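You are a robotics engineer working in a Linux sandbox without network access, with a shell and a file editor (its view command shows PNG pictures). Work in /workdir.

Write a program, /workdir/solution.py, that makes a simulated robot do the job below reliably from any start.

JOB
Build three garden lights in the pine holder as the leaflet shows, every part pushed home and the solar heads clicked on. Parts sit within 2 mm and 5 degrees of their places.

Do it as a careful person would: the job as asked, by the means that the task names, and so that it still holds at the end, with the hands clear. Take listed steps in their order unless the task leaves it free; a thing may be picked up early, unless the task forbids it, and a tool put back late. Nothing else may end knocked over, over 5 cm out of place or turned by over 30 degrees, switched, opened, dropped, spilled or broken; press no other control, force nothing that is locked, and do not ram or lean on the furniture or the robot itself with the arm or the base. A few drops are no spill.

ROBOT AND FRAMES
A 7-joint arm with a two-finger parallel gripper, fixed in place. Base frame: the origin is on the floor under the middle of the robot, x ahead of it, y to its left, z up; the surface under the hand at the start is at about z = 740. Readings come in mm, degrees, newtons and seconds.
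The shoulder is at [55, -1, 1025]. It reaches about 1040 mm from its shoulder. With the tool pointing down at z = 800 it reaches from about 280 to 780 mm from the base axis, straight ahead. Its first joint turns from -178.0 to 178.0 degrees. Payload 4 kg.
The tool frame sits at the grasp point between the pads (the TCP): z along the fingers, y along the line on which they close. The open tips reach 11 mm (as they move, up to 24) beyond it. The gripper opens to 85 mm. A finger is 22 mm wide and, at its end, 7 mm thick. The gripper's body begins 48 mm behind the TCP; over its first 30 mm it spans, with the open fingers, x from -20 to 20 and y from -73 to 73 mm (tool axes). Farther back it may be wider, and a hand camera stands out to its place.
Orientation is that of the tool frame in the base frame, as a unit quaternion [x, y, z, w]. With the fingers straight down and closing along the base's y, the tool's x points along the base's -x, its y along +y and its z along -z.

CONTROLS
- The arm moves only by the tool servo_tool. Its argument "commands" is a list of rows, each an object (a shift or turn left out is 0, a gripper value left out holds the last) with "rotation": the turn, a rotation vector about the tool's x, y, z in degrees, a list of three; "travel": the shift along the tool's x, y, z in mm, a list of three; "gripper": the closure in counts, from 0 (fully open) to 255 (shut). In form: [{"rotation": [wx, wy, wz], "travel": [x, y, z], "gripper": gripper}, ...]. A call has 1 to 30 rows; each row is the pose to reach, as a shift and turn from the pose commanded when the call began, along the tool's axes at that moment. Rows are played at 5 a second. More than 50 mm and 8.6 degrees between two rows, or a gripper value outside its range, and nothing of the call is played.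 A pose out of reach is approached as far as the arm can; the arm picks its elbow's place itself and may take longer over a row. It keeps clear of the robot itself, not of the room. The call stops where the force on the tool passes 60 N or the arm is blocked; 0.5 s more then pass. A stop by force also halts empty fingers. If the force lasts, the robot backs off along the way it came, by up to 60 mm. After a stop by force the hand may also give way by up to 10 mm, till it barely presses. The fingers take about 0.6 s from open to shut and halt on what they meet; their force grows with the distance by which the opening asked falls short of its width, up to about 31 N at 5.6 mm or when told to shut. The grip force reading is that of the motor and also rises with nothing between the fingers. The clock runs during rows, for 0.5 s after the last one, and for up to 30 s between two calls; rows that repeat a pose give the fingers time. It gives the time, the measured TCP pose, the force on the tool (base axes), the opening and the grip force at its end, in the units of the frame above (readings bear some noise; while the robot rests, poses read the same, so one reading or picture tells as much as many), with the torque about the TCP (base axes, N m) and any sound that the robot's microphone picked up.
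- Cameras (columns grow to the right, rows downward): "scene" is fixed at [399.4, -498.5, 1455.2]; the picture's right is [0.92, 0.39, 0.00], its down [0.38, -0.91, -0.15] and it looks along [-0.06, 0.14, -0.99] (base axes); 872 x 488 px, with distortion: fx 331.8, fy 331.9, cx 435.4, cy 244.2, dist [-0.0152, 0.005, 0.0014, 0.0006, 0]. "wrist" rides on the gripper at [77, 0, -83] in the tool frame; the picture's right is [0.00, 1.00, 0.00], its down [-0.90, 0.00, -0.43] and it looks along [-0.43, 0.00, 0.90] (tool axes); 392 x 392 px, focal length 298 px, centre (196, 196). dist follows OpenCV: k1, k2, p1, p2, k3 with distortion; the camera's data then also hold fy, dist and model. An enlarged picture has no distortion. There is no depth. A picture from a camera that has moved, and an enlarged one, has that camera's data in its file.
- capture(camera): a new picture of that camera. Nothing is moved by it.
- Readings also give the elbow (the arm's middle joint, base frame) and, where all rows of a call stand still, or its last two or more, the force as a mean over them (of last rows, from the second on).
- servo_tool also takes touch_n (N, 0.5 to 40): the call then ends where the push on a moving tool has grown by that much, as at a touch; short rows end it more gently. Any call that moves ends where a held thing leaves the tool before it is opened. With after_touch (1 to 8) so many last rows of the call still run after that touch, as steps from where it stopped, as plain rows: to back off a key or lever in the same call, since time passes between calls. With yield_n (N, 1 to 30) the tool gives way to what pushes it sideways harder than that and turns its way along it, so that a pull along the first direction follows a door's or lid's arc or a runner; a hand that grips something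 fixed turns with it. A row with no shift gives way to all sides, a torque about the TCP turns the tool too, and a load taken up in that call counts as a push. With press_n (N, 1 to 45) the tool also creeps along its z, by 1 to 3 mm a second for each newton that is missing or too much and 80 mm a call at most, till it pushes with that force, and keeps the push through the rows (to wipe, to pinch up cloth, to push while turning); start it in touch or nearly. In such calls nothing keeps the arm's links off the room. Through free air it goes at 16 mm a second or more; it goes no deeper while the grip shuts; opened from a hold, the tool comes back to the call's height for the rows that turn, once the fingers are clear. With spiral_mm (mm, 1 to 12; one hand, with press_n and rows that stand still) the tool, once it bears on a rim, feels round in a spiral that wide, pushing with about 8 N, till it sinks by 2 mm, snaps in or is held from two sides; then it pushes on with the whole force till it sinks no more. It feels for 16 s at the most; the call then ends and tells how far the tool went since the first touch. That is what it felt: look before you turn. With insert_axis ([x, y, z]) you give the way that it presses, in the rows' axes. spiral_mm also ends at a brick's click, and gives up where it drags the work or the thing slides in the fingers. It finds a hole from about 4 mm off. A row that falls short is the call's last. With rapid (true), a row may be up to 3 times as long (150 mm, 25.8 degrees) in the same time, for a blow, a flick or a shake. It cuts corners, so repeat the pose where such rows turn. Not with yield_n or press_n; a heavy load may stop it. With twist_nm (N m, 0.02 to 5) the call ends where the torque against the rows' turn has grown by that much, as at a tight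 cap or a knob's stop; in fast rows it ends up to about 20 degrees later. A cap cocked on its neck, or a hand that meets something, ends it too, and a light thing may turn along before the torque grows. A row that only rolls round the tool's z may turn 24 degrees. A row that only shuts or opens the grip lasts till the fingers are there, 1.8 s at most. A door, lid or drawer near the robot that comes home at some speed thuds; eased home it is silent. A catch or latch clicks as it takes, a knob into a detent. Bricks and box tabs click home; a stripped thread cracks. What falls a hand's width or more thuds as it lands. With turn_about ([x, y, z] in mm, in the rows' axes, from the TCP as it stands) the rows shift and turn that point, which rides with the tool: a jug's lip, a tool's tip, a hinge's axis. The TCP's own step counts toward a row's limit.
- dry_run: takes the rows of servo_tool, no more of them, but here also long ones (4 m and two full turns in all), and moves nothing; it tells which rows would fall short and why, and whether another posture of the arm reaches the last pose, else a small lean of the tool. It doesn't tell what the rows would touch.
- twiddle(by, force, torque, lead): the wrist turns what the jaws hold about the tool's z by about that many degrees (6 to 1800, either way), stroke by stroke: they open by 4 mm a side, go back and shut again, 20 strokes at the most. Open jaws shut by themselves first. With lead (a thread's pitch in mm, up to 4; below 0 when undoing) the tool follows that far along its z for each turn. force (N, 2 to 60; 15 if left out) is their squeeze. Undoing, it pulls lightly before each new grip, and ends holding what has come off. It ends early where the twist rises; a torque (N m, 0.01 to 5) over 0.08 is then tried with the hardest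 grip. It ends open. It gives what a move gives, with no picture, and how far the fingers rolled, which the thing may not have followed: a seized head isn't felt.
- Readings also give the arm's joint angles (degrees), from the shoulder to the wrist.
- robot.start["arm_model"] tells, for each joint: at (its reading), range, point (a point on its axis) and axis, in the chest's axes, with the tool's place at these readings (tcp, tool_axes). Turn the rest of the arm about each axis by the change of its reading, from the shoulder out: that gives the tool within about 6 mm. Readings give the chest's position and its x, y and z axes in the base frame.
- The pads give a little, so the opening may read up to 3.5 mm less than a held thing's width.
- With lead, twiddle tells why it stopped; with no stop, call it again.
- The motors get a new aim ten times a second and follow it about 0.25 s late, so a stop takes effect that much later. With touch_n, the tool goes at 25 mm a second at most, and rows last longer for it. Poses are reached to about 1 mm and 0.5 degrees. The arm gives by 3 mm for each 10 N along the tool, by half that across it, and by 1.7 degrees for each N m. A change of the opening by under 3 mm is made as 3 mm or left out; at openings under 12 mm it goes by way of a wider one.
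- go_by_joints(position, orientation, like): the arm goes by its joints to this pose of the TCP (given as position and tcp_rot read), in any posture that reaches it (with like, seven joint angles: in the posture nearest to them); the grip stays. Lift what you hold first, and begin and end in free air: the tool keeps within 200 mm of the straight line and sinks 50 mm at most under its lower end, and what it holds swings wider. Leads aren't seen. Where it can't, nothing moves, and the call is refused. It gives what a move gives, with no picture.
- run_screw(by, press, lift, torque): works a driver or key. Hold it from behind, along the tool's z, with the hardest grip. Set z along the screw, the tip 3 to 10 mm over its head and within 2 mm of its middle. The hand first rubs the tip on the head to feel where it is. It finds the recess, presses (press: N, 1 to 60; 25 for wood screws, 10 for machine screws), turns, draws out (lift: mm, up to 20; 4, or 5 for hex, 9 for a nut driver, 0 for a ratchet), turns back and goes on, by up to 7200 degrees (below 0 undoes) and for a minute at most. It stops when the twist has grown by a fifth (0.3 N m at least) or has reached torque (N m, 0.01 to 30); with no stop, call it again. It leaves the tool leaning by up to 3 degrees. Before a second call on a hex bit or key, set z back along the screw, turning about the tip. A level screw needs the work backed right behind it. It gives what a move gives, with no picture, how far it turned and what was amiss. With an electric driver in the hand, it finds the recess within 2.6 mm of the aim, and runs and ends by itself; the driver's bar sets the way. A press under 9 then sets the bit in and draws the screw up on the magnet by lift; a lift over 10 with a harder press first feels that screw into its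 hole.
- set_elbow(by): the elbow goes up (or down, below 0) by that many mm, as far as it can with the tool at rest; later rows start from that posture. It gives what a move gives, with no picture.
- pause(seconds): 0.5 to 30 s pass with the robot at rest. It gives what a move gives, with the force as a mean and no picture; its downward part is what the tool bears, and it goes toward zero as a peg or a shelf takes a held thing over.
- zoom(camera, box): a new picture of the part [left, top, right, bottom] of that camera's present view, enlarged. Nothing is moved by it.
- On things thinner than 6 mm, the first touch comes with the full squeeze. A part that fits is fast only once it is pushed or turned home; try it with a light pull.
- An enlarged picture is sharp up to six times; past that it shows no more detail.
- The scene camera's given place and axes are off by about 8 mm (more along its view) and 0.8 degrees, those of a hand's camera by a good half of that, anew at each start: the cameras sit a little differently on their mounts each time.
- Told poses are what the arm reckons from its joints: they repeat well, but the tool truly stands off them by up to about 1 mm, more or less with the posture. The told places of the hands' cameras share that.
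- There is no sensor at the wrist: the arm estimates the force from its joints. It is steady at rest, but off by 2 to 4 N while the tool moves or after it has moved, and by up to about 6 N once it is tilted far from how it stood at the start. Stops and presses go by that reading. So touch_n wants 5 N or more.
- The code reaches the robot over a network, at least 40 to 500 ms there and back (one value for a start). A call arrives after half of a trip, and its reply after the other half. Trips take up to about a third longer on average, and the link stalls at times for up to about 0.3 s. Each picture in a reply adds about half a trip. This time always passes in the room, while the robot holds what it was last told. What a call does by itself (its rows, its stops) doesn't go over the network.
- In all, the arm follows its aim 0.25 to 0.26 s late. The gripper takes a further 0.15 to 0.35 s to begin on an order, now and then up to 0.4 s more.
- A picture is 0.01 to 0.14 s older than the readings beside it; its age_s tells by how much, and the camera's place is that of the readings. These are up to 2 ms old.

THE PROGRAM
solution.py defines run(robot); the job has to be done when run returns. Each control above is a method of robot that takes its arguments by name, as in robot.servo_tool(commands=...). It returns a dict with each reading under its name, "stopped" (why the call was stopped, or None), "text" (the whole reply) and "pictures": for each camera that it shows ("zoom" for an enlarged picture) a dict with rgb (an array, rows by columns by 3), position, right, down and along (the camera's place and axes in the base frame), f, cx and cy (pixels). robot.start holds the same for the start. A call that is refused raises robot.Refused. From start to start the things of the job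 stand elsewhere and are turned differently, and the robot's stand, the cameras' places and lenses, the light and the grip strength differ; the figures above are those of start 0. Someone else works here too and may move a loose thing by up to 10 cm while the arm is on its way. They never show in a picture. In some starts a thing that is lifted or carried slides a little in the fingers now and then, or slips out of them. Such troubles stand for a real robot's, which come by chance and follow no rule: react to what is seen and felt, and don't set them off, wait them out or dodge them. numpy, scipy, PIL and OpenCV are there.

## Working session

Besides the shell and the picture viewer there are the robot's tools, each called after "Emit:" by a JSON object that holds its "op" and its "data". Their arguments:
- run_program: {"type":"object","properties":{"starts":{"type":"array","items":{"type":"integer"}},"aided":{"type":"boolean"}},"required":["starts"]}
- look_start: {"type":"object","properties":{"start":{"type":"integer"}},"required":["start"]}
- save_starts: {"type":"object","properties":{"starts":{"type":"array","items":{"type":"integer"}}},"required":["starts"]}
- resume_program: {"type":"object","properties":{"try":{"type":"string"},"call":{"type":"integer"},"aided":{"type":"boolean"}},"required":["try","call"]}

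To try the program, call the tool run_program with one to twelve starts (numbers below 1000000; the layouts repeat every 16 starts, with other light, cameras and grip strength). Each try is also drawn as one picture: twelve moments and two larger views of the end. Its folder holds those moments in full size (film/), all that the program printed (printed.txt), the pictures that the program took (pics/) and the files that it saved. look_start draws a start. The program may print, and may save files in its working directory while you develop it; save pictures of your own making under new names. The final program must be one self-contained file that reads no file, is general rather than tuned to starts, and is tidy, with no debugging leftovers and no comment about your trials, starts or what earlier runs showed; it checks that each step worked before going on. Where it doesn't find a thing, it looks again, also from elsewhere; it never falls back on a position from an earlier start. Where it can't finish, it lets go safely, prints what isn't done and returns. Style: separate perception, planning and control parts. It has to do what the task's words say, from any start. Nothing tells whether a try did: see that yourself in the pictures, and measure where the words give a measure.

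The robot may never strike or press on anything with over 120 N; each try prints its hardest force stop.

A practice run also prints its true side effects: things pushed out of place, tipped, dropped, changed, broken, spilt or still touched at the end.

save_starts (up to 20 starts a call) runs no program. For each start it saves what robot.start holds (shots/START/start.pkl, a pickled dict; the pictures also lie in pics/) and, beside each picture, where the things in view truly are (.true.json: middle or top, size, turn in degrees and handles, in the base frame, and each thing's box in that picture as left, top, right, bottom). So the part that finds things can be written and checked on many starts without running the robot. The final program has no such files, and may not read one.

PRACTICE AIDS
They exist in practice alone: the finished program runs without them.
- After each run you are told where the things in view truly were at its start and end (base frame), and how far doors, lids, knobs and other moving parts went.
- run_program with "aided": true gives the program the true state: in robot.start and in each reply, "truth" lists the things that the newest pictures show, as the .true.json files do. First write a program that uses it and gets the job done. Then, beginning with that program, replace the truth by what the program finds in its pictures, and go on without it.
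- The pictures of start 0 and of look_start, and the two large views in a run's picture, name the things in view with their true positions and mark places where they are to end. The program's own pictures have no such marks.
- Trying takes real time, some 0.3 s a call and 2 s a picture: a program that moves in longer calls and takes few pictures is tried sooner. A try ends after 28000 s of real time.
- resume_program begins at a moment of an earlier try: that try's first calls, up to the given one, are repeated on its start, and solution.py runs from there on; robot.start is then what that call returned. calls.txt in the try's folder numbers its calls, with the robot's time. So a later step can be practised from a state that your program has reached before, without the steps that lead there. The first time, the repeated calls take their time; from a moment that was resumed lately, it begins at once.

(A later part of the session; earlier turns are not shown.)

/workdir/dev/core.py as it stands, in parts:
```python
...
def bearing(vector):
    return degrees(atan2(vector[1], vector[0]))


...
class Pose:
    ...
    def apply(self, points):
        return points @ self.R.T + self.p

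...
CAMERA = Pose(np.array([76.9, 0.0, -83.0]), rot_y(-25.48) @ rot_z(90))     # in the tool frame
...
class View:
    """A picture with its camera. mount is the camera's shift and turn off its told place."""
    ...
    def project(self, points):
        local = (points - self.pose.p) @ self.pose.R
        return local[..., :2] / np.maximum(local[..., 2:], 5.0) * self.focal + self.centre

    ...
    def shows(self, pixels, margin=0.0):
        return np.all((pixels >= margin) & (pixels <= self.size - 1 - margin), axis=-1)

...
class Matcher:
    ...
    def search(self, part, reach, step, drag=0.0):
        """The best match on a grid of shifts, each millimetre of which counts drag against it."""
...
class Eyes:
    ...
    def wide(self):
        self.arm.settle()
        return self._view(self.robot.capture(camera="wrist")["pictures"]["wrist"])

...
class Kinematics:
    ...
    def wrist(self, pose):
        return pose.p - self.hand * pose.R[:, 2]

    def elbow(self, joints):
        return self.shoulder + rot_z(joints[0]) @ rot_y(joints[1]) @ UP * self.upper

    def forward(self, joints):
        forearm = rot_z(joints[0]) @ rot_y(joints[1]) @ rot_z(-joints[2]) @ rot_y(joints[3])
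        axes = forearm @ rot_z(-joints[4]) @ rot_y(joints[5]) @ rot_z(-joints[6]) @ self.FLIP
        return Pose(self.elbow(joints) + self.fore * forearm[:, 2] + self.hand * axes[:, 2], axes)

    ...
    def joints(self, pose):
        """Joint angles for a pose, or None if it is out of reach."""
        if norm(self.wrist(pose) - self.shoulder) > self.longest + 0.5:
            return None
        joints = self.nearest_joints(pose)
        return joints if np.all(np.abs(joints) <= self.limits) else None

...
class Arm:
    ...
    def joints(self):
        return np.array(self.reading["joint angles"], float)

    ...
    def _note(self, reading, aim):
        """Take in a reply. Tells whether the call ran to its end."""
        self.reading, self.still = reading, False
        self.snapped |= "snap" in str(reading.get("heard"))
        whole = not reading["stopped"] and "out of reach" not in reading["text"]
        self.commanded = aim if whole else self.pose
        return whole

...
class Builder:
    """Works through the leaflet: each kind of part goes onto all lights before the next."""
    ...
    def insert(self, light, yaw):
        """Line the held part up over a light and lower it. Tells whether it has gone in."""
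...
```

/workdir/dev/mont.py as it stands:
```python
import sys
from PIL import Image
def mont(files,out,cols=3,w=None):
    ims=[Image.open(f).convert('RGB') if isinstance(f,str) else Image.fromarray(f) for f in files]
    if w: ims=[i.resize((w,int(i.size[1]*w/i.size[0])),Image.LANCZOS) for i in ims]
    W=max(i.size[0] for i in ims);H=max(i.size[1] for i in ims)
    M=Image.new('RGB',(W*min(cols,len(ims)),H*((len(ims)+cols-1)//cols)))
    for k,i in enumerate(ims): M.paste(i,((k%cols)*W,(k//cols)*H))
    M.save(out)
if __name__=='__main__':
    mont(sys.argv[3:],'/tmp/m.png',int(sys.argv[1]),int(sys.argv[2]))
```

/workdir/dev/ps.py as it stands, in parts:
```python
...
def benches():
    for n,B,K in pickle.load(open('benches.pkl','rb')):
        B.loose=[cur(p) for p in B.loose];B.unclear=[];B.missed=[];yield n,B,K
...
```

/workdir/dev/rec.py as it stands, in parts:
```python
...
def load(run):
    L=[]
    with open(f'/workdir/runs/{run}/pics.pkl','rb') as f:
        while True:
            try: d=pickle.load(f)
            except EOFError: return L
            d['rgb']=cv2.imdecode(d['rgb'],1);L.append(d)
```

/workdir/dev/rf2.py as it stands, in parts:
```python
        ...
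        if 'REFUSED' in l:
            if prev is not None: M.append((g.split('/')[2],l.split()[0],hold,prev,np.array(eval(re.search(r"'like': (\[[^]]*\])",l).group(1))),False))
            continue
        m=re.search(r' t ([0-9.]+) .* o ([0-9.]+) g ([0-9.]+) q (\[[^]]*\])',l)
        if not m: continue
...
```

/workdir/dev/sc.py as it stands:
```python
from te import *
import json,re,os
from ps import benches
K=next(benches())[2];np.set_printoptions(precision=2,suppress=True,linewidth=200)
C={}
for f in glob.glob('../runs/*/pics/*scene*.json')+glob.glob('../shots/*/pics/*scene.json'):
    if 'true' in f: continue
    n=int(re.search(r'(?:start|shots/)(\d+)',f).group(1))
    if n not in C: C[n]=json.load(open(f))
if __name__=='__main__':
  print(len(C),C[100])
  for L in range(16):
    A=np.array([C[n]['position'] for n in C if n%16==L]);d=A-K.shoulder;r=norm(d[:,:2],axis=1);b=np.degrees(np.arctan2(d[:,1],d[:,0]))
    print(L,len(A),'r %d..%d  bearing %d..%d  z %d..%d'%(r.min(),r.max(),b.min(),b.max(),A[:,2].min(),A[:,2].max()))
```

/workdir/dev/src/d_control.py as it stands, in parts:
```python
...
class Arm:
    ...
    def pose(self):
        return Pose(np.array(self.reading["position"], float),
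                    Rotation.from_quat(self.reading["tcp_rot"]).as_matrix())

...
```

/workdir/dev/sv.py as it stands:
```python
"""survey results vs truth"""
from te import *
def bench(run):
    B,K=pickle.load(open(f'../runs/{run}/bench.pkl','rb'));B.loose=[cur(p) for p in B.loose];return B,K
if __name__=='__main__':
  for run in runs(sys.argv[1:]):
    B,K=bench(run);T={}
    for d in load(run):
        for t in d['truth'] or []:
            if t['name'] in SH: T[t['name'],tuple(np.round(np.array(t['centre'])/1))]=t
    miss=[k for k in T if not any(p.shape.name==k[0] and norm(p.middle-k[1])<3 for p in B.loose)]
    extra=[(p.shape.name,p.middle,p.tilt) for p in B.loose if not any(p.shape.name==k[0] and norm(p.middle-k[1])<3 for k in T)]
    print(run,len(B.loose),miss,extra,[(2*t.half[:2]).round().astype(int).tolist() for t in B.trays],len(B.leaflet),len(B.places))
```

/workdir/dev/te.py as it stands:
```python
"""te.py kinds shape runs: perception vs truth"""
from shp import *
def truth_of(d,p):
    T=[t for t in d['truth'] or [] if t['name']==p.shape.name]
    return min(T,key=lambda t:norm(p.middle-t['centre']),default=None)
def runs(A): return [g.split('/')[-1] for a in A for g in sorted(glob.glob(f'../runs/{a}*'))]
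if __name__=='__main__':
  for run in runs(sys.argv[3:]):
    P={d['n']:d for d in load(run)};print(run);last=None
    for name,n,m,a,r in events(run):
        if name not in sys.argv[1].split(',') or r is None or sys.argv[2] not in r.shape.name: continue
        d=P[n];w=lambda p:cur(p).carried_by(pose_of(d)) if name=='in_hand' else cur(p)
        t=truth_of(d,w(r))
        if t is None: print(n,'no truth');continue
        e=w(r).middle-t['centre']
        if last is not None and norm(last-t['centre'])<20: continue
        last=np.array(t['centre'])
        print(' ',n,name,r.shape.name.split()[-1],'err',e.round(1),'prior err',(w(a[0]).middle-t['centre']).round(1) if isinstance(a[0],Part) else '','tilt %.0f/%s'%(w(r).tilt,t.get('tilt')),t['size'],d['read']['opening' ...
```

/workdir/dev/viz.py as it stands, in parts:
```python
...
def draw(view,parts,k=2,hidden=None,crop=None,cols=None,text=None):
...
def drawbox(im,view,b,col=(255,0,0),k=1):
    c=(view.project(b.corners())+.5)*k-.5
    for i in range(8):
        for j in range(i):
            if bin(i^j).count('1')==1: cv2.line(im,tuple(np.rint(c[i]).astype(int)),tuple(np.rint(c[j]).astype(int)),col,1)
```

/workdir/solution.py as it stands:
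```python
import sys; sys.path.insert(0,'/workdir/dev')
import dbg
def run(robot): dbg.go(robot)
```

```bash
cd /workdir/dev; cat > sc2.py <<'E'
from sc import *
G=collections.defaultdict(list)
for n in sorted(C):
    p=np.array(C[n]['position']);k=next((k for k in G if norm(np.array(k)-p)<25),tuple(p.round()));G[k].append(n)
for k in sorted(G): d=k-K.shoulder;print([int(x) for x in k],'r%d b%d'%(norm(d[:2]),bearing(d)),np.array(C[G[k][0]]['along']),G[k])
def links(q):
    P=K.forward(q);w=K.wrist(P);e=K.elbow(q)
    return np.vstack([np.linspace(K.shoulder,e,20),np.linspace(e,w,20),np.linspace(w,P.p,20)])
def dist(a,b,c):
    D=np.array([norm(links(q)-c,axis=1) for q in np.linspace(a,b,12)]);i=np.unravel_index(D.argmin(),D.shape);return D.min(),i[1],(links(np.linspace(a,b,12)[i[0]])[i[1]]-c).round()
OK=[];RF=[]
for g in sorted(glob.glob('../runs/0[12]*/log.txt')):
    n=int(re.search(r'start(\d+)',g).group(1))
    if n not in C or g.split('/')[2]<'015': continue
    c=np.array(C[n]['position']);prev=None;best=(999,);was=False
    for l in open(g):
        if 'REFUSED' in l and 'like' in l:
            like=eval(re.search(r"'like': (\[[^]]*\])",l).group(1))
            if prev and not was and n!=100: RF.append((dist(prev,like,c),n,prev,[int(x) for x in like]))
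            was=True;continue
        m=re.search(r' q (\[[^]]*\])',l)
        if not m or not l.startswith('#'): continue
        q=eval(m.group(1));was=False
        if n==100 and 'go_by' in l: print('100',dist(q,q,c),l.split(']')[-1][:50])
        if prev and max(abs(np.subtract(q,prev)))>3: best=min(best,dist(prev,q,c),key=lambda x:x[0])
        prev=q
    OK.append((best,n))
print('closest accepted',*[f'{n}:{b[0]:.0f}@{b[1]}{b[2]}' for b,n in sorted(OK,key=lambda x:x[0][0])[:22]])
for d,n,a,b in sorted(RF,key=lambda x:x[0][0])[:25]: print('refused',n,round(d[0]),d[1],d[2],str(a).replace(' ',''),str(b).replace(' ',''))
print(len(RF))
E
python3 sc2.py | cut -c1-700
```

```text
[50, -647, 1455] r647 b-90 [ 0.03  0.26 -0.97] [29, 39, 48, 59, 88, 91, 92, 103]
[51, -642, 1298] r642 b-90 [ 0.07  0.74 -0.67] [60, 64, 87]
[51, 645, 1297] r645 b90 [ 0.05 -0.52 -0.86] [68]
[52, -494, 1457] r494 b-90 [ 0.23  0.57 -0.79] [5, 7, 11, 12, 18, 23, 57, 73, 83, 99]
[55, 648, 1457] r648 b90 [ 0.47 -0.23 -0.85] [86]
[56, -494, 1299] r494 b-90 [ 0.55  0.53 -0.65] [21, 34, 67]
[58, 498, 1459] r498 b90 [ 0.79 -0.2  -0.59] [27]
[60, 498, 1302] r498 b90 [ 0.92 -0.17 -0.35] [85, 100]
[215, 494, 1458] r517 b72 [-0.47 -0.55 -0.69] [46, 101]
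[218, 491, 1300] r515 b72 [-0.16 -0.86 -0.49] [78]
[221, -648, 1455] r667 b-76 [ 0.12  0.2  -0.97] [2]
[222, -501, 1295] r526 b-72 [ 0.19 -0.1  -0.98] [3, 10, 95, 97, 102]
[225, -501, 1456] r527 b-71 [ 0.45 -0.12 -0.88] [16, 19, 24, 76, 90]
[226, -645, 1298] r666 b-75 [ 0.58  0.47 -0.67] [37, 75]
[226, 643, 1300] r664 b75 [ 0.53 -0.67 -0.52] [58]
[396, -648, 1456] r729 b-62 [-0.37  0.22 -0.9 ] [8, 13, 28, 31, 61, 62, 63, 65, 71, 72, 80]
[396, 492, 1299] r595 b55 [-0.37 -0.72 -0.59] [14, 104]
[397, -640, 1302] r723 b-62 [-0.26  0.9  -0.34] [1, 9, 25, 26, 45, 89, 93, 98, 105]
[398, 498, 1456] r601 b55 [-0.19 -0.22 -0.96] [6, 20, 66, 94]
[399, -498, 1455] r602 b-55 [-0.06  0.14 -0.99] [0, 15, 17, 47, 49, 54, 56, 70, 77, 96]
[399, 647, 1296] r730 b62 [-0.08 -0.26 -0.96] [4, 69]
[400, -491, 1301] r597 b-55 [ 0.03  0.9  -0.44] [22, 36, 74]
[407, 643, 1463] r730 b61 [ 0.67 -0.69 -0.26] [30]
100 (np.float64(109.89489430831551), np.int64(48), array([  20., -108.,   -7.]))  the arm was blocked (arm near the robot's body); 
100 (np.float64(107.67543123987187), np.int64(48), array([  20., -106.,   -7.]))  the arm was blocked (arm near the robot's body); 
100 (np.float64(97.50961891104606), np.int64(49), array([ 19., -94., -18.]))  the arm was blocked (arm near the robot's body); 
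100 (np.float64(97.50961891104606), np.int64(49), array([ 19., -94., -18.]))  the arm was blocked (arm near the robot's body); 
100 (np.float64(90.7019889242101), np.int64(49), array([ 20., -88.,  -7.]))  the arm was blocked (forearm on the robot's body)
100 (np.float64(90.7019889242101), np.int64(49), array([ 20., -88.,  -7.]))  the arm was blocked (forearm on the robot's body)
100 (np.float64(86.89912095219272), np.int64(50), array([ 20., -83., -17.]))  the arm was blocked (forearm on the robot's body)
100 (np.float64(86.89912095219272), np.int64(50), array([ 20., -83., -17.]))  the arm was blocked (forearm on the robot's body)
100 (np.float64(85.30534050484081), np.int64(50), array([ 26., -80., -11.]))  the arm was blocked (forearm on the robot's body)
100 (np.float64(85.30534050484081), np.int64(50), array([ 26., -80., -11.]))  the arm was blocked (forearm on the robot's body)
100 (np.float64(85.30534050484081), np.int64(50), array([ 26., -80., -11.]))  the arm was blocked (forearm on the robot's body)
100 (np.float64(83.30258792915843), np.int64(50), array([ 20., -80., -11.]))  the arm was blocked (forearm on the robot's body)
100 (np.float64(83.30258792915843), np.int64(50), array([ 20., -80., -11.]))  the arm was blocked (forearm on the robot's body)
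100 (np.float64(80.02769983474417), np.int64(50), array([ 26., -75., -10.]))  the arm was blocked (forearm on the robot's body)
100 (np.float64(79.01686298350029), np.int64(50), array([ 24., -75., -10.]))  the arm was blocked (forearm on the robot's body)
100 (np.float64(80.02769983474417), np.int64(50), array([ 26., -75., -10.]))  the arm was blocked (forearm on the robot's body)
100 (np.float64(80.02769983474417), np.int64(50), array([ 26., -75., -10.]))  the arm was blocked (forearm on the robot's body)
closest accepted 64:3@42[ 0. -3.  2.] 34:6@44[ 4. -5.  1.] 3:6@35[ 4. -4. -1.] 64:10@42[ 9. -2. -5.] 67:17@29[  4.  -5. -16.] 87:30@41[ 8. 28.  3.] 93:49@39[-28.  38. -15.] 88:51@39[ -5.  47. -17.] 74:63@38[ 29.  32. -46.] 77:65@39[-12. -34. -54.] 83:68@39[-15.  42. -51.] 89:70@39[-34.  39. -47.] 105:70@39[-28.  54. -34.] 96:75@39[ -6.  35. -66.] 45:75@39[ 13.  73. -13.] 56:76@39[-59.  11. -46.] 23:79@39[ 38.  62. -30.] 86:83@39[  7. -50. -65.] 98:87@39[-52.  66. -21.] 100:87@50[ 20. -83. -17.] 24:89@39[-20.  27. -83.] 19:92@39[-22.  63. -63.]
refused 68 154 55 [  -1. -137.  -70.] [71,10,-3,80,1,60,0] [95,9,0,80,0,59,0]
refused 68 157 55 [  -3. -141.  -70.] [58,12,4,72,-1,81,1] [95,9,0,80,0,59,0]
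refused 86 164 39 [ -58. -105. -111.] [96,36,-1,60,-2,69,-48] [98,9,0,80,0,59,0]
refused 86 234 47 [  11. -204. -114.] [78,10,-14,80,4,60,-3] [89,6,0,89,0,43,0]
refused 86 236 47 [ -11. -202. -121.] [76,12,-28,80,8,60,-6] [89,9,0,80,0,59,0]
refused 86 237 47 [   8. -205. -117.] [66,10,-2,80,0,60,0] [89,9,0,80,0,59,0]
refused 86 237 47 [   8. -205. -117.] [56,10,3,81,-1,60,1] [89,9,0,80,0,59,0]
refused 86 237 47 [   8. -205. -117.] [66,10,-3,80,0,60,0] [89,9,0,80,0,59,0]
refused 86 237 47 [   8. -205. -117.] [65,10,-3,80,1,60,0] [89,9,0,80,0,59,0]
refused 86 237 47 [   8. -205. -117.] [66,10,-2,80,0,60,0] [89,9,0,80,0,59,0]
refused 86 237 47 [   8. -205. -117.] [55,10,2,81,-1,60,0] [89,9,0,80,0,59,0]
refused 86 237 47 [   8. -205. -117.] [66,10,-3,81,0,60,0] [89,9,0,80,0,59,0]
refused 86 237 47 [   8. -205. -117.] [46,10,-4,80,1,60,-1] [89,9,0,80,0,59,0]
refused 86 237 47 [   8. -205. -117.] [65,10,-3,80,1,60,-1] [89,9,0,80,0,59,0]
refused 86 237 47 [   8. -205. -117.] [56,10,3,81,-1,60,1] [89,9,0,80,0,59,0]
refused 3 273 28 [-29. 266. -53.] [-24,30,1,112,2,0,104] [-60,34,0,131,51,-57,-11]
refused 77 275 30 [-121.   69. -237.] [-83,65,1,21,26,90,100] [-60,50,0,66,0,15,32]
refused 86 285 45 [   7. -277.  -66.] [62,5,-6,80,1,80,-1] [89,4,0,80,0,79,0]
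refused 87 306 41 [ 147.  245. -111.] [-48,34,0,84,-57,48,8] [-71,25,0,105,-84,15,92]
refused 68 307 46 [  58. -252. -165.] [85,24,-3,123,-46,-2,22] [87,16,0,119,72,21,-95]
refused 67 309 31 [137. 268. -71.] [-28,29,-1,108,-2,0,95] [-60,28,0,130,55,-52,-19]
refused 57 314 24 [  53.  286. -120.] [-37,31,0,104,-3,0,90] [-77,27,0,126,62,-48,-25]
refused 86 317 35 [  37. -190. -251.] [88,20,1,120,79,14,-89] [86,38,0,88,62,53,-16]
refused 68 333 43 [  23. -275. -187.] [89,30,2,126,-55,-24,28] [88,23,0,122,8,-1,-33]
refused 80 373 39 [ 116.  311. -170.] [-37,38,-1,65,-2,62,8] [-15,60,0,55,57,105,54]
140
```

```bash
cd /workdir/dev; cat > sc3.py <<'E'
from sc import *
def links(q):
    P=K.forward(q);w=K.wrist(P);e=K.elbow(q)
    return np.vstack([np.linspace(K.shoulder,e,20),np.linspace(e,w,20),np.linspace(w,P.p,20)])
def dist(a,b,c):
    D=np.array([norm(links(q)-c,axis=1) for q in np.linspace(a,b,12)]);i=np.unravel_index(D.argmin(),D.shape);return round(D.min()),int(i[0]),int(i[1]),(links(np.linspace(a,b,12)[i[0]])[i[1]]-c).round().astype(int).tolist()
if __name__=='__main__':
  OK=[];END=[]
  for g in sorted(glob.glob('../runs/0[12]*/log.txt')):
    n=int(re.search(r'start(\d+)',g).group(1))
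    if g.split('/')[2]<'015' or n==100: continue
    f=sorted(glob.glob(g[:-7]+'pics/*scene.json'))
    if not f: continue
    c=np.array(json.load(open(f[0]))['position']);prev=None;best=((999,),);end=((999,),)
    if norm(c-C[n]['position'])>20: print('differs',g)
    for l in open(g):
        m=re.search(r' t ([0-9.]+) .* q (\[[^]]*\])',l)
        if not m or not l.startswith('#'): continue
        q=eval(m.group(2));t=float(m.group(1))
        if prev and max(abs(np.subtract(q,prev)))>3:
            best=min(best,(dist(prev,q,c),g.split('/')[2],l.split()[:2],prev,q,'dt %.1f exp %.1f'%(t-t0,.73+max(abs(np.subtract(q,prev)))/20)),key=lambda x:x[0][0]);end=min(end,(dist(q,q,c),g.split('/')[2],l.split()[:2]),key=lambda x:x[0][0])
        prev,t0=q,t
    OK.append(best);END.append(end)
  for b in sorted(OK,key=lambda x:x[0][0])[:10]: print(str(b).replace(' ',''))
  print()
  for b in sorted(END,key=lambda x:x[0][0])[:12]: print(str(b).replace(' ',''))
E
python3 sc3.py; grep -h "^2\b\|^14\b" ../runs/028_start100/calls.txt | cut -c1-900
```

```text
((3,3,42,[0,-3,2]),'022_start64',['#739','go_by_'],[-99,59,1,16,0,98,-6],[-68,42,0,48,-6,90,86],'dt5.5exp5.3')
((6,11,35,[4,-4,-1]),'017_start3',['#359','go_by_'],[-38,37,1,58,0,85,-7],[-71,43,2,56,-2,81,-2],'dt3.7exp2.4')
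((6,1,44,[4,-5,1]),'017_start34',['#675','go_by_'],[-93,27,1,70,0,83,4],[-61,32,-2,63,1,86,36],'dt2.7exp2.3')
((10,6,42,[9,-2,-5]),'019_start64',['#353','go_by_'],[-89,67,4,15,-3,78,0],[-89,38,3,48,-3,69,1],'dt2.3exp2.4')
((17,11,29,[4,-5,-16]),'019_start67',['#595','go_by_'],[-90,60,1,47,-1,67,0],[-90,59,2,16,-2,99,0],'dt3.2exp2.3')
((30,10,41,[8,28,3]),'025_start87',['#646','go_by_'],[-49,23,0,88,-2,39,5],[-94,50,2,37,-22,106,-58],'dt4.3exp4.1')
((49,8,39,[-28,38,-15]),'027_start93',['#634','go_by_'],[-63,73,0,16,12,109,35],[-63,59,1,15,13,115,39],'dt3.0exp1.4')
((51,11,39,[-5,47,-17]),'025_start88',['#960','go_by_'],[-90,68,2,35,-15,103,-29],[-91,49,1,15,-21,115,-41],'dt10.7exp1.7')
((63,11,38,[29,32,-46]),'022_start74',['#433','go_by_'],[-51,49,1,64,-1,67,7],[-51,46,1,57,-1,77,7],'dt2.3exp1.2')
((65,11,39,[-12,-34,-54]),'024_start77',['#823','go_by_'],[-97,46,1,56,-54,102,-67],[-58,52,3,16,-2,112,-1],'dt4.2exp4.0')

((6,0,35,[4,-4,-1]),'017_start3',['#359','go_by_'])
((17,0,29,[4,-5,-16]),'019_start67',['#595','go_by_'])
((19,0,39,[-19,-1,1]),'017_start34',['#655','go_by_'])
((37,0,47,[7,30,-20]),'019_start64',['#353','go_by_'])
((40,0,42,[-31,23,-13]),'025_start87',['#646','go_by_'])
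((42,0,42,[15,39,0]),'022_start64',['#676','go_by_'])
((51,0,39,[-5,47,-17]),'025_start88',['#960','go_by_'])
((59,0,39,[4,59,-9]),'027_start93',['#756','go_by_'])
((63,0,38,[29,32,-46]),'022_start74',['#433','go_by_'])
((65,0,39,[-12,-34,-54]),'024_start77',['#823','go_by_'])
((75,0,39,[-6,35,-66]),'028_start96',['#693','servo_'])
((76,0,39,[-48,-4,-59]),'018_start56',['#818','servo_'])
2 3.3 s go_by_joints
14 17.1 s go_by_joints
```

```bash
cd /workdir/dev; cat > sc4.py <<'E'
from sc3 import *
F=np.array([53,498,1296.])
for g in sorted(glob.glob('../runs/0[12]*/log.txt')):
    n=int(re.search(r'start(\d+)',g).group(1))
    if g.split('/')[2]<'014' or n not in C: continue
    c=np.array(C[n]['position']);prev=None;a=b=(999,);R=[];was=False
    for l in open(g):
        if 'REFUSED' in l and 'like' in l:
            like=eval(re.search(r"'like': (\[[^]]*\])",l).group(1))
            if not was and prev and abs(like[5])>30 and abs(prev[5])>30: R.append((tuple(int(x) for x in like),dist(prev,like,c)[0]))
            was=True;continue
        m=re.search(r' t ([0-9.]+) .* q (\[[^]]*\])',l)
        if not m or not l.startswith('#'): continue
        q=eval(m.group(2));was=False
        if prev and max(abs(np.subtract(q,prev)))>3:
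            a=min(a,dist(q,q,c))
            if q[0]>60: b=min(b,dist(q,q,F))
        prev=q
    if b[0]<150 or R or c[1]>0 and a[0]<250: print(g.split('/')[2],'L',n%16,c.round().astype(int),'cam',a[0],a[2],'F',b[0],str(collections.Counter(R).most_common(2)).replace(' ',''))
E
python3 sc4.py; grep -h REFUSED ../runs/01[56]*/log.txt ../runs/019_start68/log.txt ../runs/026_start86/log.txt | sed 's/.*REFUSED//' | sort | uniq -c
```

```text
014_start1 L 1 [ 397 -640 1302] cam 579 29 F 31 []
014_start8 L 8 [ 396 -648 1456] cam 147 39 F 999 [(((-69,64,0,37,-38,109,-53),325),1)]
015_start17 L 1 [ 403 -493 1459] cam 430 39 F 39 [(((95,9,0,80,0,59,0),658),1),(((95,9,0,80,0,59,0),623),1)]
015_start20 L 4 [ 400  500 1455] cam 179 39 F 27 []
015_start22 L 6 [ 400 -491 1301] cam 475 46 F 30 [(((92,9,0,80,0,59,0),631),1),(((92,9,0,80,0,59,0),614),1)]
017_start36 L 4 [ 405 -492 1301] cam 435 48 F 27 [(((89,9,0,80,0,59,0),623),1),(((89,9,0,80,0,59,0),615),1)]
018_start49 L 1 [ 403 -492 1460] cam 422 39 F 42 [(((95,9,0,80,0,59,0),642),1),(((95,9,0,80,0,59,0),624),1)]
018_start54 L 6 [ 397 -493 1459] cam 470 38 F 23 [(((90,9,0,80,0,59,0),653),1),(((90,9,0,80,0,59,0),627),1)]
019_start65 L 1 [ 406 -642 1461] cam 579 41 F 25 [(((89,9,0,80,0,59,0),787),1),(((89,9,0,80,0,59,0),759),1)]
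019_start66 L 2 [ 395  493 1460] cam 435 21 F 362 [(((-22,60,0,60,44,100,43),665),1)]
019_start68 L 4 [  51  645 1297] cam 107 37 F 39 [(((95,9,0,80,0,59,0),157),1),(((95,9,0,80,0,59,0),154),1)]
019_start70 L 6 [ 397 -492 1459] cam 462 38 F 24 [(((91,9,0,80,0,59,0),635),1),(((91,9,0,80,0,59,0),627),1)]
021_start65 L 1 [ 406 -642 1461] cam 585 39 F 26 [(((89,9,0,80,0,59,0),787),1),(((89,9,0,80,0,59,0),758),1)]
021_start70 L 6 [ 397 -492 1459] cam 463 38 F 24 [(((91,9,0,80,0,59,0),636),1),(((91,9,0,80,0,59,0),627),1)]
022_start69 L 5 [ 404  642 1300] cam 284 39 F 999 [(((-41,-17,0,131,-70,42,97),712),1)]
022_start70 L 6 [ 397 -492 1459] cam 463 38 F 24 [(((91,9,0,80,0,59,0),637),1),(((91,9,0,80,0,59,0),627),1)]
023_start80 L 0 [ 399 -648 1455] cam 165 39 F 999 [(((-15,60,0,55,57,105,54),373),1)]
024_start77 L 13 [ 398 -497 1456] cam 65 39 F 999 [(((-97,47,0,57,-53,100,-65),421),1)]
024_start85 L 5 [  60  498 1302] cam 300 24 F 999 [(((-41,-17,0,131,-70,41,96),441),1)]
024_start86 L 6 [  55  648 1457] cam 228 37 F 26 [(((89,9,0,80,0,59,0),237),4)]
025_start85 L 5 [  60  498 1302] cam 305 24 F 999 [(((-35,-15,0,130,-63,40,79),455),1)]
025_start86 L 6 [  55  648 1457] cam 201 39 F 26 [(((89,9,0,80,0,59,0),237),4),(((89,6,0,89,0,43,0),234),1)]
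026_start85 L 5 [  60  498 1302] cam 302 23 F 999 [(((-41,-17,0,131,-70,41,97),441),1)]
026_start86 L 6 [  55  648 1457] cam 134 39 F 25 [(((89,9,0,80,0,59,0),237),2),(((98,9,0,80,0,59,0),164),1)]
027_start92 L 12 [  59 -648 1459] cam 392 43 F 999 [(((-24,-14,0,115,-14,42,31),600),1)]
028_start100 L 4 [  53  498 1296] cam 87 50 F 86 [(((93,9,0,80,0,59,0),36),3),(((87,4,0,80,0,79,0),80),3)]
028_start101 L 5 [ 226  495 1459] cam 261 35 F 999 [(((-40,-17,0,132,-70,41,97),490),1)]
028_start102 L 6 [ 219 -491 1300] cam 480 15 F 74 []
028_start94 L 14 [ 395  494 1459] cam 394 30 F 999 [(((-86,42,0,65,-56,104,-61),725),1)]
028_start97 L 1 [ 227 -493 1303] cam 461 17 F 62 [(((83,9,0,80,0,59,0),548),1),(((83,9,0,80,0,59,0),545),1)]
     19  it found no way there; nothing moved
```

```bash
cd /workdir/dev; rm -f /tmp/m.png; python3 mont.py 2 760 $(for r in 014_start1 019_start65 024_start78 028_start97; do ls ../runs/$r/pics/*scene.png | head -1; done); grep go_by ../runs/028_start100/log.txt | grep -v REFUSED | sed -E 's/ F .* q / /; s/; the comm.*\{/ /' | cut -c1-170 | sed -n '1p;3p;5p;7p;9p;12p;16p'
```

```text
#2 go_by_ t 3.3 [72.1, 403.5, 1106.1] [89, 9, 1, 85, 0, 81, 66] the arm was blocked (arm near the robot's body) 'stops so far': 1}
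#8 go_by_ t 8.2 [72.3, 420.0, 1116.8] [90, 10, 2, 83, 0, 80, 54] the arm was blocked (arm near the robot's body) 'stops so far': 3}
#14 go_by_ t 12.9 [72.1, 435.7, 1128.8] [90, 10, 2, 81, 0, 80, 41] the arm was blocked (forearm on the robot's body) 'the forearm leant on something, up to 55 N': '', 'ha
#19 go_by_ t 17.1 [73.0, 441.7, 1135.5] [90, 10, 2, 80, 0, 80, 36] the arm was blocked (forearm on the robot's body) 'the forearm leant on something, up to 70 N': '', 'ha
#24 go_by_ t 21.0 [74.7, 443.8, 1139.1] [90, 10, 3, 79, 0, 80, 33] the arm was blocked (forearm on the robot's body) 'the forearm leant on something, up to 68 N': '', 'ha
#31 go_by_ t 25.9 [76.0, 446.7, 1141.1] [90, 10, 2, 79, 0, 80, 30] the arm was blocked (forearm on the robot's body) 'the forearm leant on something, up to 67 N': '', 'ha
#44 go_by_ t 34.0 [77.2, 457.8, 1143.3] [90, 10, 3, 79, 0, 78, 25] the arm was blocked (forearm on the robot's body) 'the forearm leant on something, up to 40 N': '', 'ha
```

View /tmp/m.png

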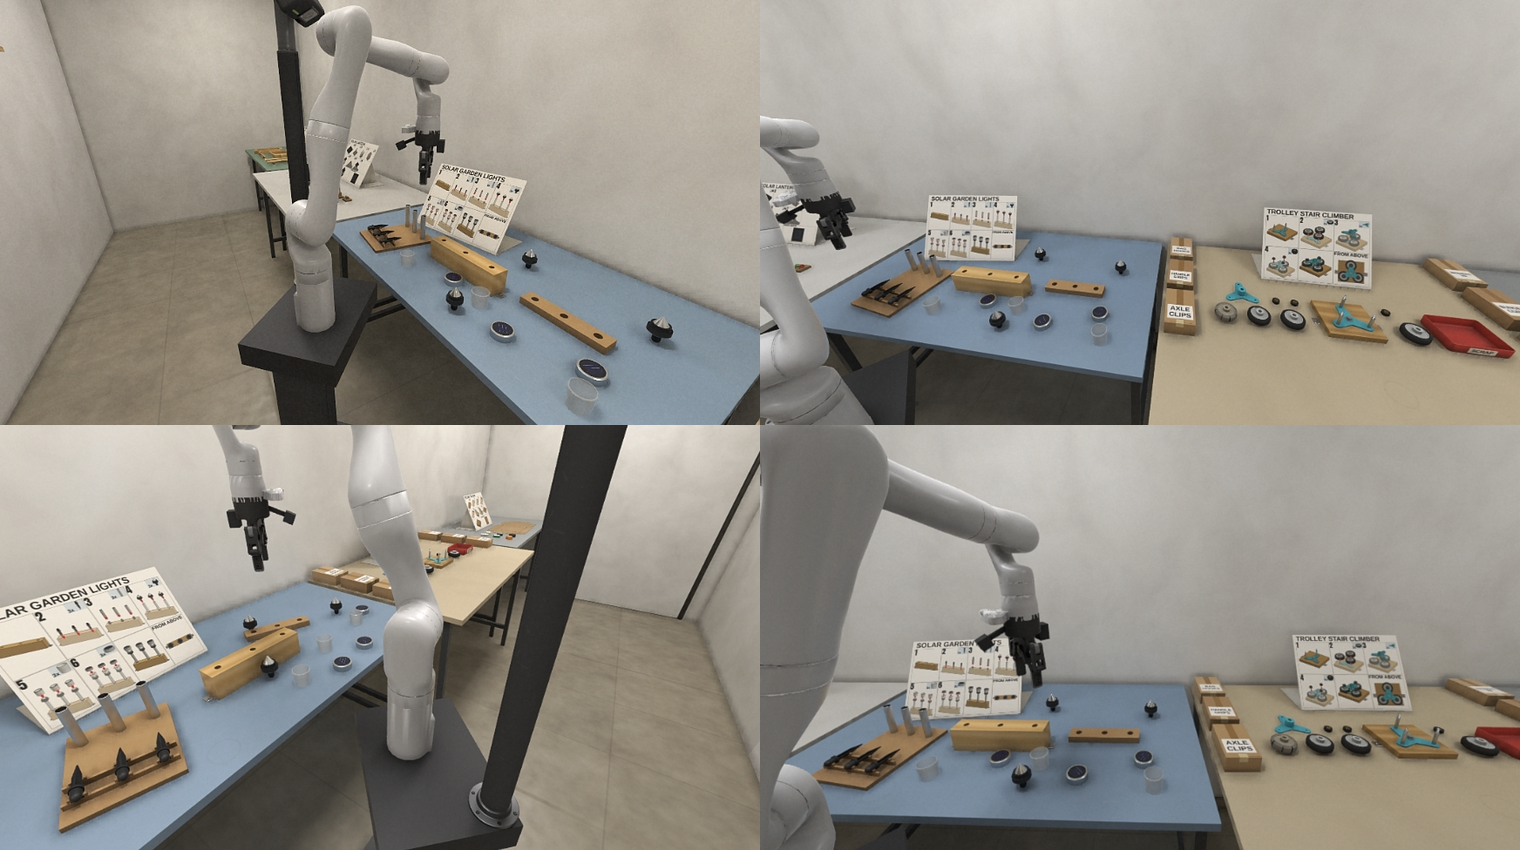

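```bash
cd /workdir/dev; cat > sc5.py <<'E'
from sc import *
from mont import mont
from PIL import Image
F={}
for f in sorted(glob.glob('../runs/*/pics/*scene.json')+glob.glob('../shots/*/pics/*scene.json')):
    n=int(re.search(r'(?:start|shots/)(\d+)',f).group(1));F.setdefault(n,f)
def view(n): return View(dict(json.load(open(F[n])),rgb=np.array(Image.open(F[n][:-4]+'png').convert('RGB'))))
if __name__=='__main__':
  ims=[];H=np.array([-30,90,1450.])
  for n in sorted(F):
    v=view(n);px=v.project(H)
    if v.shows(px,-10):
        print(n,v.pose.p.round(),px.round());im=cv2.resize(v.rgb,None,fx=.58,fy=.58,interpolation=cv2.INTER_AREA);cv2.putText(im,str(n),(4,270),0,.8,(255,255,0),2);ims.append(im)
  mont(ims[:9],'/tmp/m.png',3)
E
rm -f /tmp/m.png; python3 sc5.py; python3 - <<'E'
import pickle,glob
for n in range(20):
    try: s=pickle.load(open(f'/workdir/shots/{n}/start.pkl','rb'))
    except Exception as e: continue
    print(n,s['joint angles'],s['elbow'],s['chest position'])
print(s.keys(),s['arm_model'].keys())
E
```

```text
1 [ 397. -640. 1302.] [328.  30.]
46 [ 215.  494. 1458.] [377.   0.]
70 [ 397. -492. 1459.] [331.   7.]
94 [ 395.  494. 1459.] [462.  -4.]
0 [-82.2, 7.1, 0.2, 91.1, 0.0, 81.7, -97.5] [61.9, -53.0, 1442.0] [0.1, 0.1, 1024.8]
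1 [57.0, 16.3, -2.0, 85.1, 0.6, 78.8, 121.1] [128.8, 96.0, 1429.0] [-0.1, 0.2, 1024.8]
2 [-88.5, 17.8, 1.0, 87.9, -0.4, 74.3, -90.3] [58.0, -129.0, 1425.0] [0.2, -0.0, 1024.8]
3 [124.7, -50.2, 77.3, 95.6, 48.9, 96.1, 132.8] [250.1, -256.9, 1299.1] [0.0, 0.1, 1024.8]
4 [74.8, 19.4, 0.0, 83.3, 0.0, 77.3, 105.3] [102.1, 133.0, 1421.8] [-0.2, -0.0, 1024.9]
5 [1.9, 15.2, -30.8, 83.9, 7.8, 83.0, 147.3] [166.8, -2.8, 1432.0] [-0.1, -0.0, 1024.9]
6 [40.6, 12.3, -6.0, 92.3, 1.3, 75.4, 133.3] [131.0, 54.0, 1436.1] [-0.1, 0.1, 1024.7]
7 [18.2, 15.1, 42.7, 91.8, -10.5, 77.2, -154.1] [170.9, 29.1, 1430.0] [0.1, -0.1, 1024.7]
8 [-100.0, 9.6, 0.2, 88.5, 0.0, 81.8, -79.8] [42.0, -67.9, 1440.1] [-0.1, 0.1, 1024.8]
9 [22.3, 21.8, 40.1, 88.8, -14.4, 74.6, -160.4] [211.1, 55.0, 1413.9] [-0.1, 0.0, 1024.9]
10 [-21.9, 34.4, -54.0, 79.4, 27.7, 79.9, 148.0] [274.1, -94.7, 1375.2] [-0.0, 0.1, 1024.7]
11 [-0.4, 12.5, 25.8, 81.9, -5.4, 86.8, -154.0] [153.0, -7.1, 1434.9] [-0.2, 0.1, 1024.8]
12 [49.0, 14.8, -0.3, 83.2, 0.1, 82.1, 130.7] [134.1, 77.1, 1431.9] [0.1, -0.1, 1024.6]
13 [-73.5, 18.6, 1.7, 84.9, -0.5, 76.6, -104.8] [93.1, -130.1, 1424.1] [-0.1, -0.0, 1024.8]
14 [-10.4, 26.5, 37.1, 73.9, -15.6, 84.5, -134.1] [247.1, -40.9, 1400.1] [0.0, 0.2, 1024.7]
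15 [-45.6, 24.6, -70.4, 80.2, 23.1, 91.0, 157.4] [171.9, -128.1, 1410.0] [0.2, 0.0, 1024.9]
dict_keys(['stopped', 'text', 'time_s', 'position', 'tcp_rot', 'ft_force', 'moment', 'opening', 'gripper_force', 'joint angles', 'elbow', 'chest position', 'chest axes', 'pictures', 'arm_model']) dict_keys(['at', 'range', 'point', 'axis', 'slides', 'tcp', 'tool_axes'])
```

View /tmp/m.png

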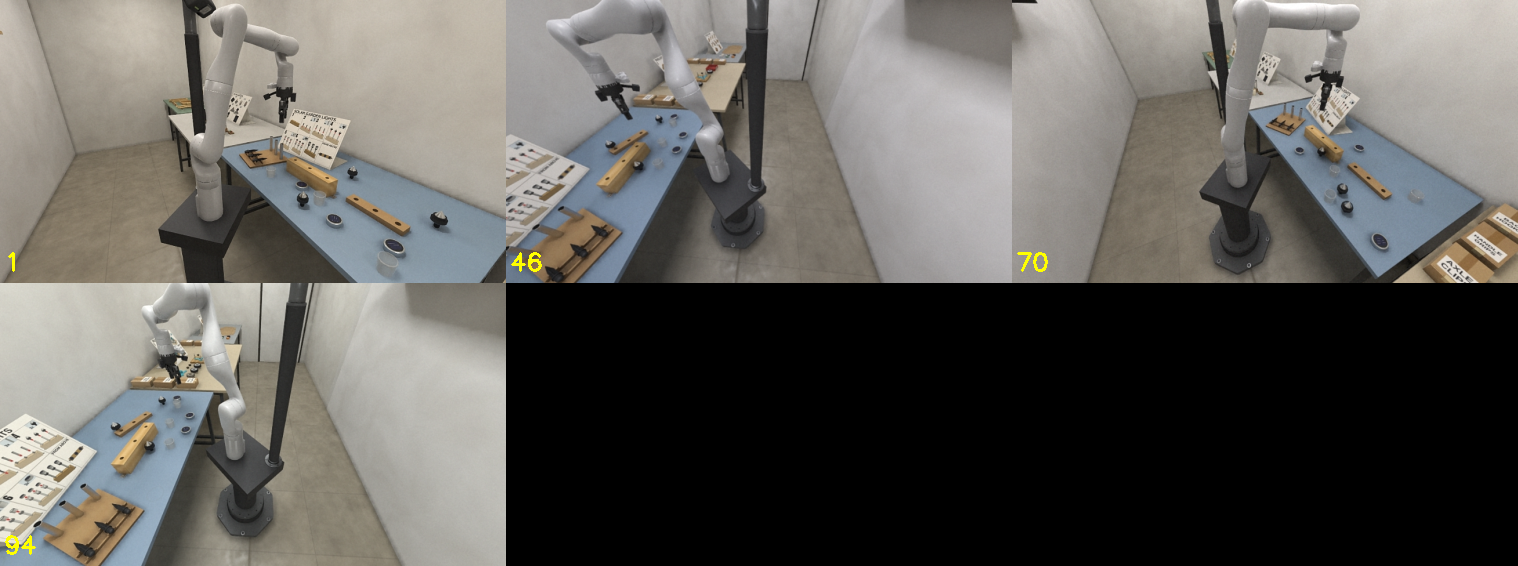

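```bash
cd /workdir/dev; cat > wrap_m.py <<'E'
import sys; sys.path.insert(0,'/workdir/dev')
import dbg,core
from core import *
def job(R):
    b=Builder(R);A=b.arm
    def go(q,n):
        for j in np.linspace(A.joints,q,n+1)[1:]:
            P=b.kinematics.forward(j)
            r=R.go_by_joints(position=P.p.tolist(),like=j.tolist(),orientation=Rotation.from_matrix(P.R).as_quat().tolist())
            if not A._note(r,P): raise RuntimeError('stopped')
    q=A.joints.copy();q[0]=-20;q[1]=25;q[2]=0;q[3]=70;go(q,3)
    go(np.array([-30,35,0,35,0,40,0.]),2)
    go(np.array([-30,65,0,-35,0,60,0.]),1)
    go(np.array([-30,72,0,-58,0,-104,90.]),5)
    for q1 in (0,-45,-80):
        go(np.array([q1,72,0,-58,0,-104,90.]),2);b.eyes.wide()
        go(np.array([q1,72,0,-58,0,-104,0.]),1);b.eyes.wide()
def run(robot): dbg.go(robot,job)
E
cp wrap_m.py ../solution.py; python3 - <<'E'
import sys; sys.path.insert(0,'/workdir/dev')
from ps import *
K=next(benches())[2]
for q in ([-30,35,0,35,0,40,0.],[-30,65,0,-35,0,60,0.],[-30,68,0,-45,0,-20,45],[0,72,0,-58,0,-104,90.],[-80,72,0,-58,0,-104,90.],[-80,72,0,-58,0,-104,0.]):
    P=K.forward(np.array(q));print(P.p,P.apply(CAMERA.p),P.R@CAMERA.R[:,2])
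E
```

```text
[ 776.7 -413.8 1371.2] [ 732.  -388.  1471.9] [ 0.6 -0.4 -0.7]
[ 794.4 -424.  1475. ] [ 722.5 -382.5 1551.9] [ 0.8 -0.5 -0.4]
[ 518.3 -264.6 1781. ] [ 494.6 -188.2 1701. ] [ 0.2 -0.4  0.9]
[ 226.7    0.  1460. ] [ 309.7   76.9 1460. ] [-0.9 -0.4 -0. ]
[  88.9 -164.2 1460. ] [ 179.1 -232.5 1460. ] [-0.6  0.8 -0. ]
[  88.9 -164.2 1460. ] [ 103.4 -245.9 1383.1] [-0.2  0.9  0.4]
```

Emit:
{"op": "run_program", "data": {"starts": [1,100], "aided": true}}

```text
start 1: the program ran to its end; ended at 32 s after 12 calls; force stops 0; side effects: none; picture: runs/029_start1/film.png
truly, at the start (base frame, mm): ground spike middle [61.0, 590.0, 773.0], turned -53.0 degrees; steel stem middle [173.0, 674.0, 802.0], turned -53.0 degrees; reflector base middle [406.0, 143.0, 777.0], turned -137.0 degrees; ribbed lens middle [232.0, 362.0, 762.0], turned -101.0 degrees; ground spike middle [102.0, 534.0, 773.0], turned -53.0 degrees; steel stem middle [215.0, 618.0, 802.0], turned -53.0 degrees; reflector base middle [642.0, 442.0, 777.0], turned -42.0 degrees; ribbed lens middle [475.0, 187.0, 762.0], turned -81.0 degrees; ground spike middle [144.0, 478.0, 773.0], turned -53.0 degrees; steel stem middle [257.0, 562.0, 802.0], turned -53.0 degrees; reflector base middle [887.0, 146.0, 777.0], turned 25.0 degrees; ribbed lens middle [654.0, -93.0, 762.0], turned -54.0 degrees; solar head middle [527.0, 73.0, 750.0], turned 0.0 degrees; solar head middle [396.0, 286.0, 750.0], turned 115.0 degrees; solar head middle [701.0, -8.0, 750.0], turned 107.0 degrees; parts board middle [147.0, 567.0, 756.0], turned -53.0 degrees
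truly, at the end (base frame, mm): ground spike middle [61.0, 590.0, 773.0], turned -53.0 degrees; steel stem middle [173.0, 674.0, 802.0], turned -53.0 degrees; reflector base middle [406.0, 143.0, 777.0], turned -137.0 degrees; ribbed lens middle [232.0, 362.0, 762.0], turned -101.0 degrees; ground spike middle [102.0, 534.0, 773.0], turned -53.0 degrees; steel stem middle [215.0, 618.0, 802.0], turned -53.0 degrees; reflector base middle [642.0, 442.0, 777.0], turned -42.0 degrees; ribbed lens middle [475.0, 187.0, 762.0], turned -81.0 degrees; ground spike middle [144.0, 478.0, 773.0], turned -53.0 degrees; steel stem middle [257.0, 562.0, 802.0], turned -53.0 degrees; reflector base middle [887.0, 146.0, 777.0], turned 25.0 degrees; ribbed lens middle [654.0, -93.0, 762.0], turned -54.0 degrees; solar head middle [527.0, 73.0, 750.0], turned 0.0 degrees; solar head middle [396.0, 286.0, 750.0], turned 115.0 degrees; solar head middle [701.0, -8.0, 750.0], turned 107.0 degrees
Rotation.from_matrix(P.R).as_quat().tolist())
  File "/workdir/dev/rec.py", line 11, in call
    try: r=getattr(s.r,name)(**k)
           ~~~~~~~~~~~~~~~~~^^^^^
           ~~~~~~~~~~~~^^
Refused: it found no way there; nothing moved

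start 100: the program ran to its end; ended at 31 s after 12 calls; force stops 0; side effects: none; picture: runs/029_start100/film.png
truly, at the start (base frame, mm): ground spike middle [86.0, 615.0, 773.0], turned -33.0 degrees; steel stem middle [162.0, 732.0, 802.0], turned -33.0 degrees; reflector base middle [615.0, 521.0, 777.0], turned 133.0 degrees; ribbed lens middle [440.0, 318.0, 762.0], turned 176.0 degrees; ground spike middle [144.0, 576.0, 773.0], turned -33.0 degrees; steel stem middle [221.0, 694.0, 802.0], turned -33.0 degrees; reflector base middle [566.0, 213.0, 777.0], turned 133.0 degrees; ribbed lens middle [425.0, 159.0, 762.0], turned 136.0 degrees; ground spike middle [203.0, 538.0, 773.0], turned -33.0 degrees; steel stem middle [279.0, 656.0, 802.0], turned -33.0 degrees; reflector base middle [504.0, 104.0, 777.0], turned 10.0 degrees; ribbed lens middle [811.0, 48.0, 762.0], turned 58.0 degrees; solar head middle [515.0, 438.0, 750.0], turned 8.0 degrees; solar head middle [628.0, 81.0, 750.0], turned 103.0 degrees; solar head middle [666.0, -54.0, 750.0], turned 159.0 degrees; parts board middle [174.0, 623.0, 756.0], turned -33.0 degrees
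truly, at the end (base frame, mm): ground spike middle [86.0, 615.0, 773.0], turned -33.0 degrees; steel stem middle [162.0, 732.0, 802.0], turned -33.0 degrees; reflector base middle [615.0, 521.0, 777.0], turned 133.0 degrees; ribbed lens middle [440.0, 318.0, 762.0], turned 176.0 degrees; ground spike middle [144.0, 576.0, 773.0], turned -33.0 degrees; steel stem middle [221.0, 694.0, 802.0], turned -33.0 degrees; reflector base middle [566.0, 213.0, 777.0], turned 133.0 degrees; ribbed lens middle [425.0, 159.0, 762.0], turned 136.0 degrees; ground spike middle [203.0, 538.0, 773.0], turned -33.0 degrees; steel stem middle [279.0, 656.0, 802.0], turned -33.0 degrees; reflector base middle [504.0, 104.0, 777.0], turned 10.0 degrees; ribbed lens middle [811.0, 48.0, 762.0], turned 58.0 degrees; solar head middle [515.0, 438.0, 750.0], turned 8.0 degrees; solar head middle [628.0, 81.0, 750.0], turned 103.0 degrees; solar head middle [666.0, -54.0, 750.0], turned 159.0 degrees
Rotation.from_matrix(P.R).as_quat().tolist())
  File "/workdir/dev/rec.py", line 11, in call
    try: r=getattr(s.r,name)(**k)
           ~~~~~~~~~~~~~~~~~^^^^^
           ~~~~~~~~~~~~^^
Refused: it found no way there; nothing moved
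```

```bash
cd /workdir/dev; grep '^#1[012]' ../runs/029_start1/log.txt | cut -c1-200; python3 - <<'E'
s=open('wrap_m.py').read()
s=s.replace("[-30,72,0,-58,0,-104,90.]","[-30,62,0,-35,0,-105,90.]").replace("q1,72,0,-58,0,-104","q1,62,0,-35,0,-105").replace("        go(np.array([q1,62,0,-35,0,-105,0.]),1);b.eyes.wide()\n","")
open('wrap_m.py','w').write(s)
E
cp wrap_m.py ../solution.py
```

```text
#10 go_by_ t 26.9 [287.5, -133.0, 1671.5] F [3.7, -2.0, -0.5] o 85.2 g 0.0 q [-7, 38, 70, 41, -59, -114, 52]  
#11 go_by_ t 31.3 [204.7, -83.0, 1459.5] F [3.7, -1.4, -1.3] o 85.2 g 0.0 q [-1, 59, 129, 60, -132, -117, 55]  
#12 go_by_joints {'position': [513.23, -15.91, 1545.53], 'like': [-0.55, 65.7, 64.5, 0.9, -66.25, -110.7, 72.45], 'orientation': [-0.3, -0.24, 0.74, 0.56]} REFUSED it found no way there; nothing moved
```

```bash
cd /workdir/dev; python3 - <<'E'
s=open('wrap_m.py').read()
s=s.replace("[-30,62,0,-35,0,-105,90.]","[-30,72,0,-58,0,-104,90.]")
i=s.index("    for q1 in");j=s.index("def run")
s=s[:i]+"""    b.eyes.wide()
    for d in (40,-85):
        q=A.joints.copy();q[0]+=d;q[5]=-110;go(q,3);b.eyes.wide()
"""+s[j:]
open('wrap_m.py','w').write(s)
E
cp wrap_m.py ../solution.py
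```

```text
(no output)
```

Emit:
{"op": "run_program", "data": {"starts": [100], "aided": true}}

```text
start 100: the program ran to its end; ended at 44 s after 23 calls; force stops 0; side effects: none; picture: runs/030_start100/film.png
truly, at the start (base frame, mm): ground spike middle [86.0, 615.0, 773.0], turned -33.0 degrees; steel stem middle [162.0, 732.0, 802.0], turned -33.0 degrees; reflector base middle [615.0, 521.0, 777.0], turned 133.0 degrees; ribbed lens middle [440.0, 318.0, 762.0], turned 176.0 degrees; ground spike middle [144.0, 576.0, 773.0], turned -33.0 degrees; steel stem middle [221.0, 694.0, 802.0], turned -33.0 degrees; reflector base middle [566.0, 213.0, 777.0], turned 133.0 degrees; ribbed lens middle [425.0, 159.0, 762.0], turned 136.0 degrees; ground spike middle [203.0, 538.0, 773.0], turned -33.0 degrees; steel stem middle [279.0, 656.0, 802.0], turned -33.0 degrees; reflector base middle [504.0, 104.0, 777.0], turned 10.0 degrees; ribbed lens middle [811.0, 48.0, 762.0], turned 58.0 degrees; solar head middle [515.0, 438.0, 750.0], turned 8.0 degrees; solar head middle [628.0, 81.0, 750.0], turned 103.0 degrees; solar head middle [666.0, -54.0, 750.0], turned 159.0 degrees; parts board middle [174.0, 623.0, 756.0], turned -33.0 degrees
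truly, at the end (base frame, mm): ground spike middle [86.0, 615.0, 773.0], turned -33.0 degrees; steel stem middle [162.0, 732.0, 802.0], turned -33.0 degrees; reflector base middle [615.0, 521.0, 777.0], turned 133.0 degrees; ribbed lens middle [440.0, 318.0, 762.0], turned 176.0 degrees; ground spike middle [144.0, 576.0, 773.0], turned -33.0 degrees; steel stem middle [221.0, 694.0, 802.0], turned -33.0 degrees; reflector base middle [566.0, 213.0, 777.0], turned 133.0 degrees; ribbed lens middle [425.0, 159.0, 762.0], turned 136.0 degrees; ground spike middle [203.0, 538.0, 773.0], turned -33.0 degrees; steel stem middle [279.0, 656.0, 802.0], turned -33.0 degrees; reflector base middle [504.0, 104.0, 777.0], turned 10.0 degrees; ribbed lens middle [811.0, 48.0, 762.0], turned 58.0 degrees; solar head middle [515.0, 438.0, 750.0], turned 8.0 degrees; solar head middle [628.0, 81.0, 750.0], turned 103.0 degrees; solar head middle [666.0, -54.0, 750.0], turned 159.0 degrees
```

```bash
cd /workdir/dev; cat > mv.py <<'E'
from sc5 import *
from viz import *
V=[View(d) for d in load('030_start100')]
ims=[draw(v,[],1.25) for v in V]
if len(sys.argv)>1:
    V.append(view(1));ims.append(draw(V[-1],[],1.25))
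    for v,im in zip(V,ims):
        for b in eval(sys.argv[1]): drawbox(im,v,b,k=1.25)
    ims[-1]=ims[-1][:490,200:520].copy()
for v in V: print(v.pose.p,v.pose.R[:,2])
mont(ims,'/tmp/m.png',4)
E
rm -f /tmp/m.png; python3 mv.py
```

```text
[ 315.9  -56.9 1458.8] [-1.    0.08  0.  ]
[ 276.5  115.1 1491.7] [-0.76 -0.64  0.09]
[ 200.4 -186.3 1504. ] [-0.71  0.7   0.11]
```

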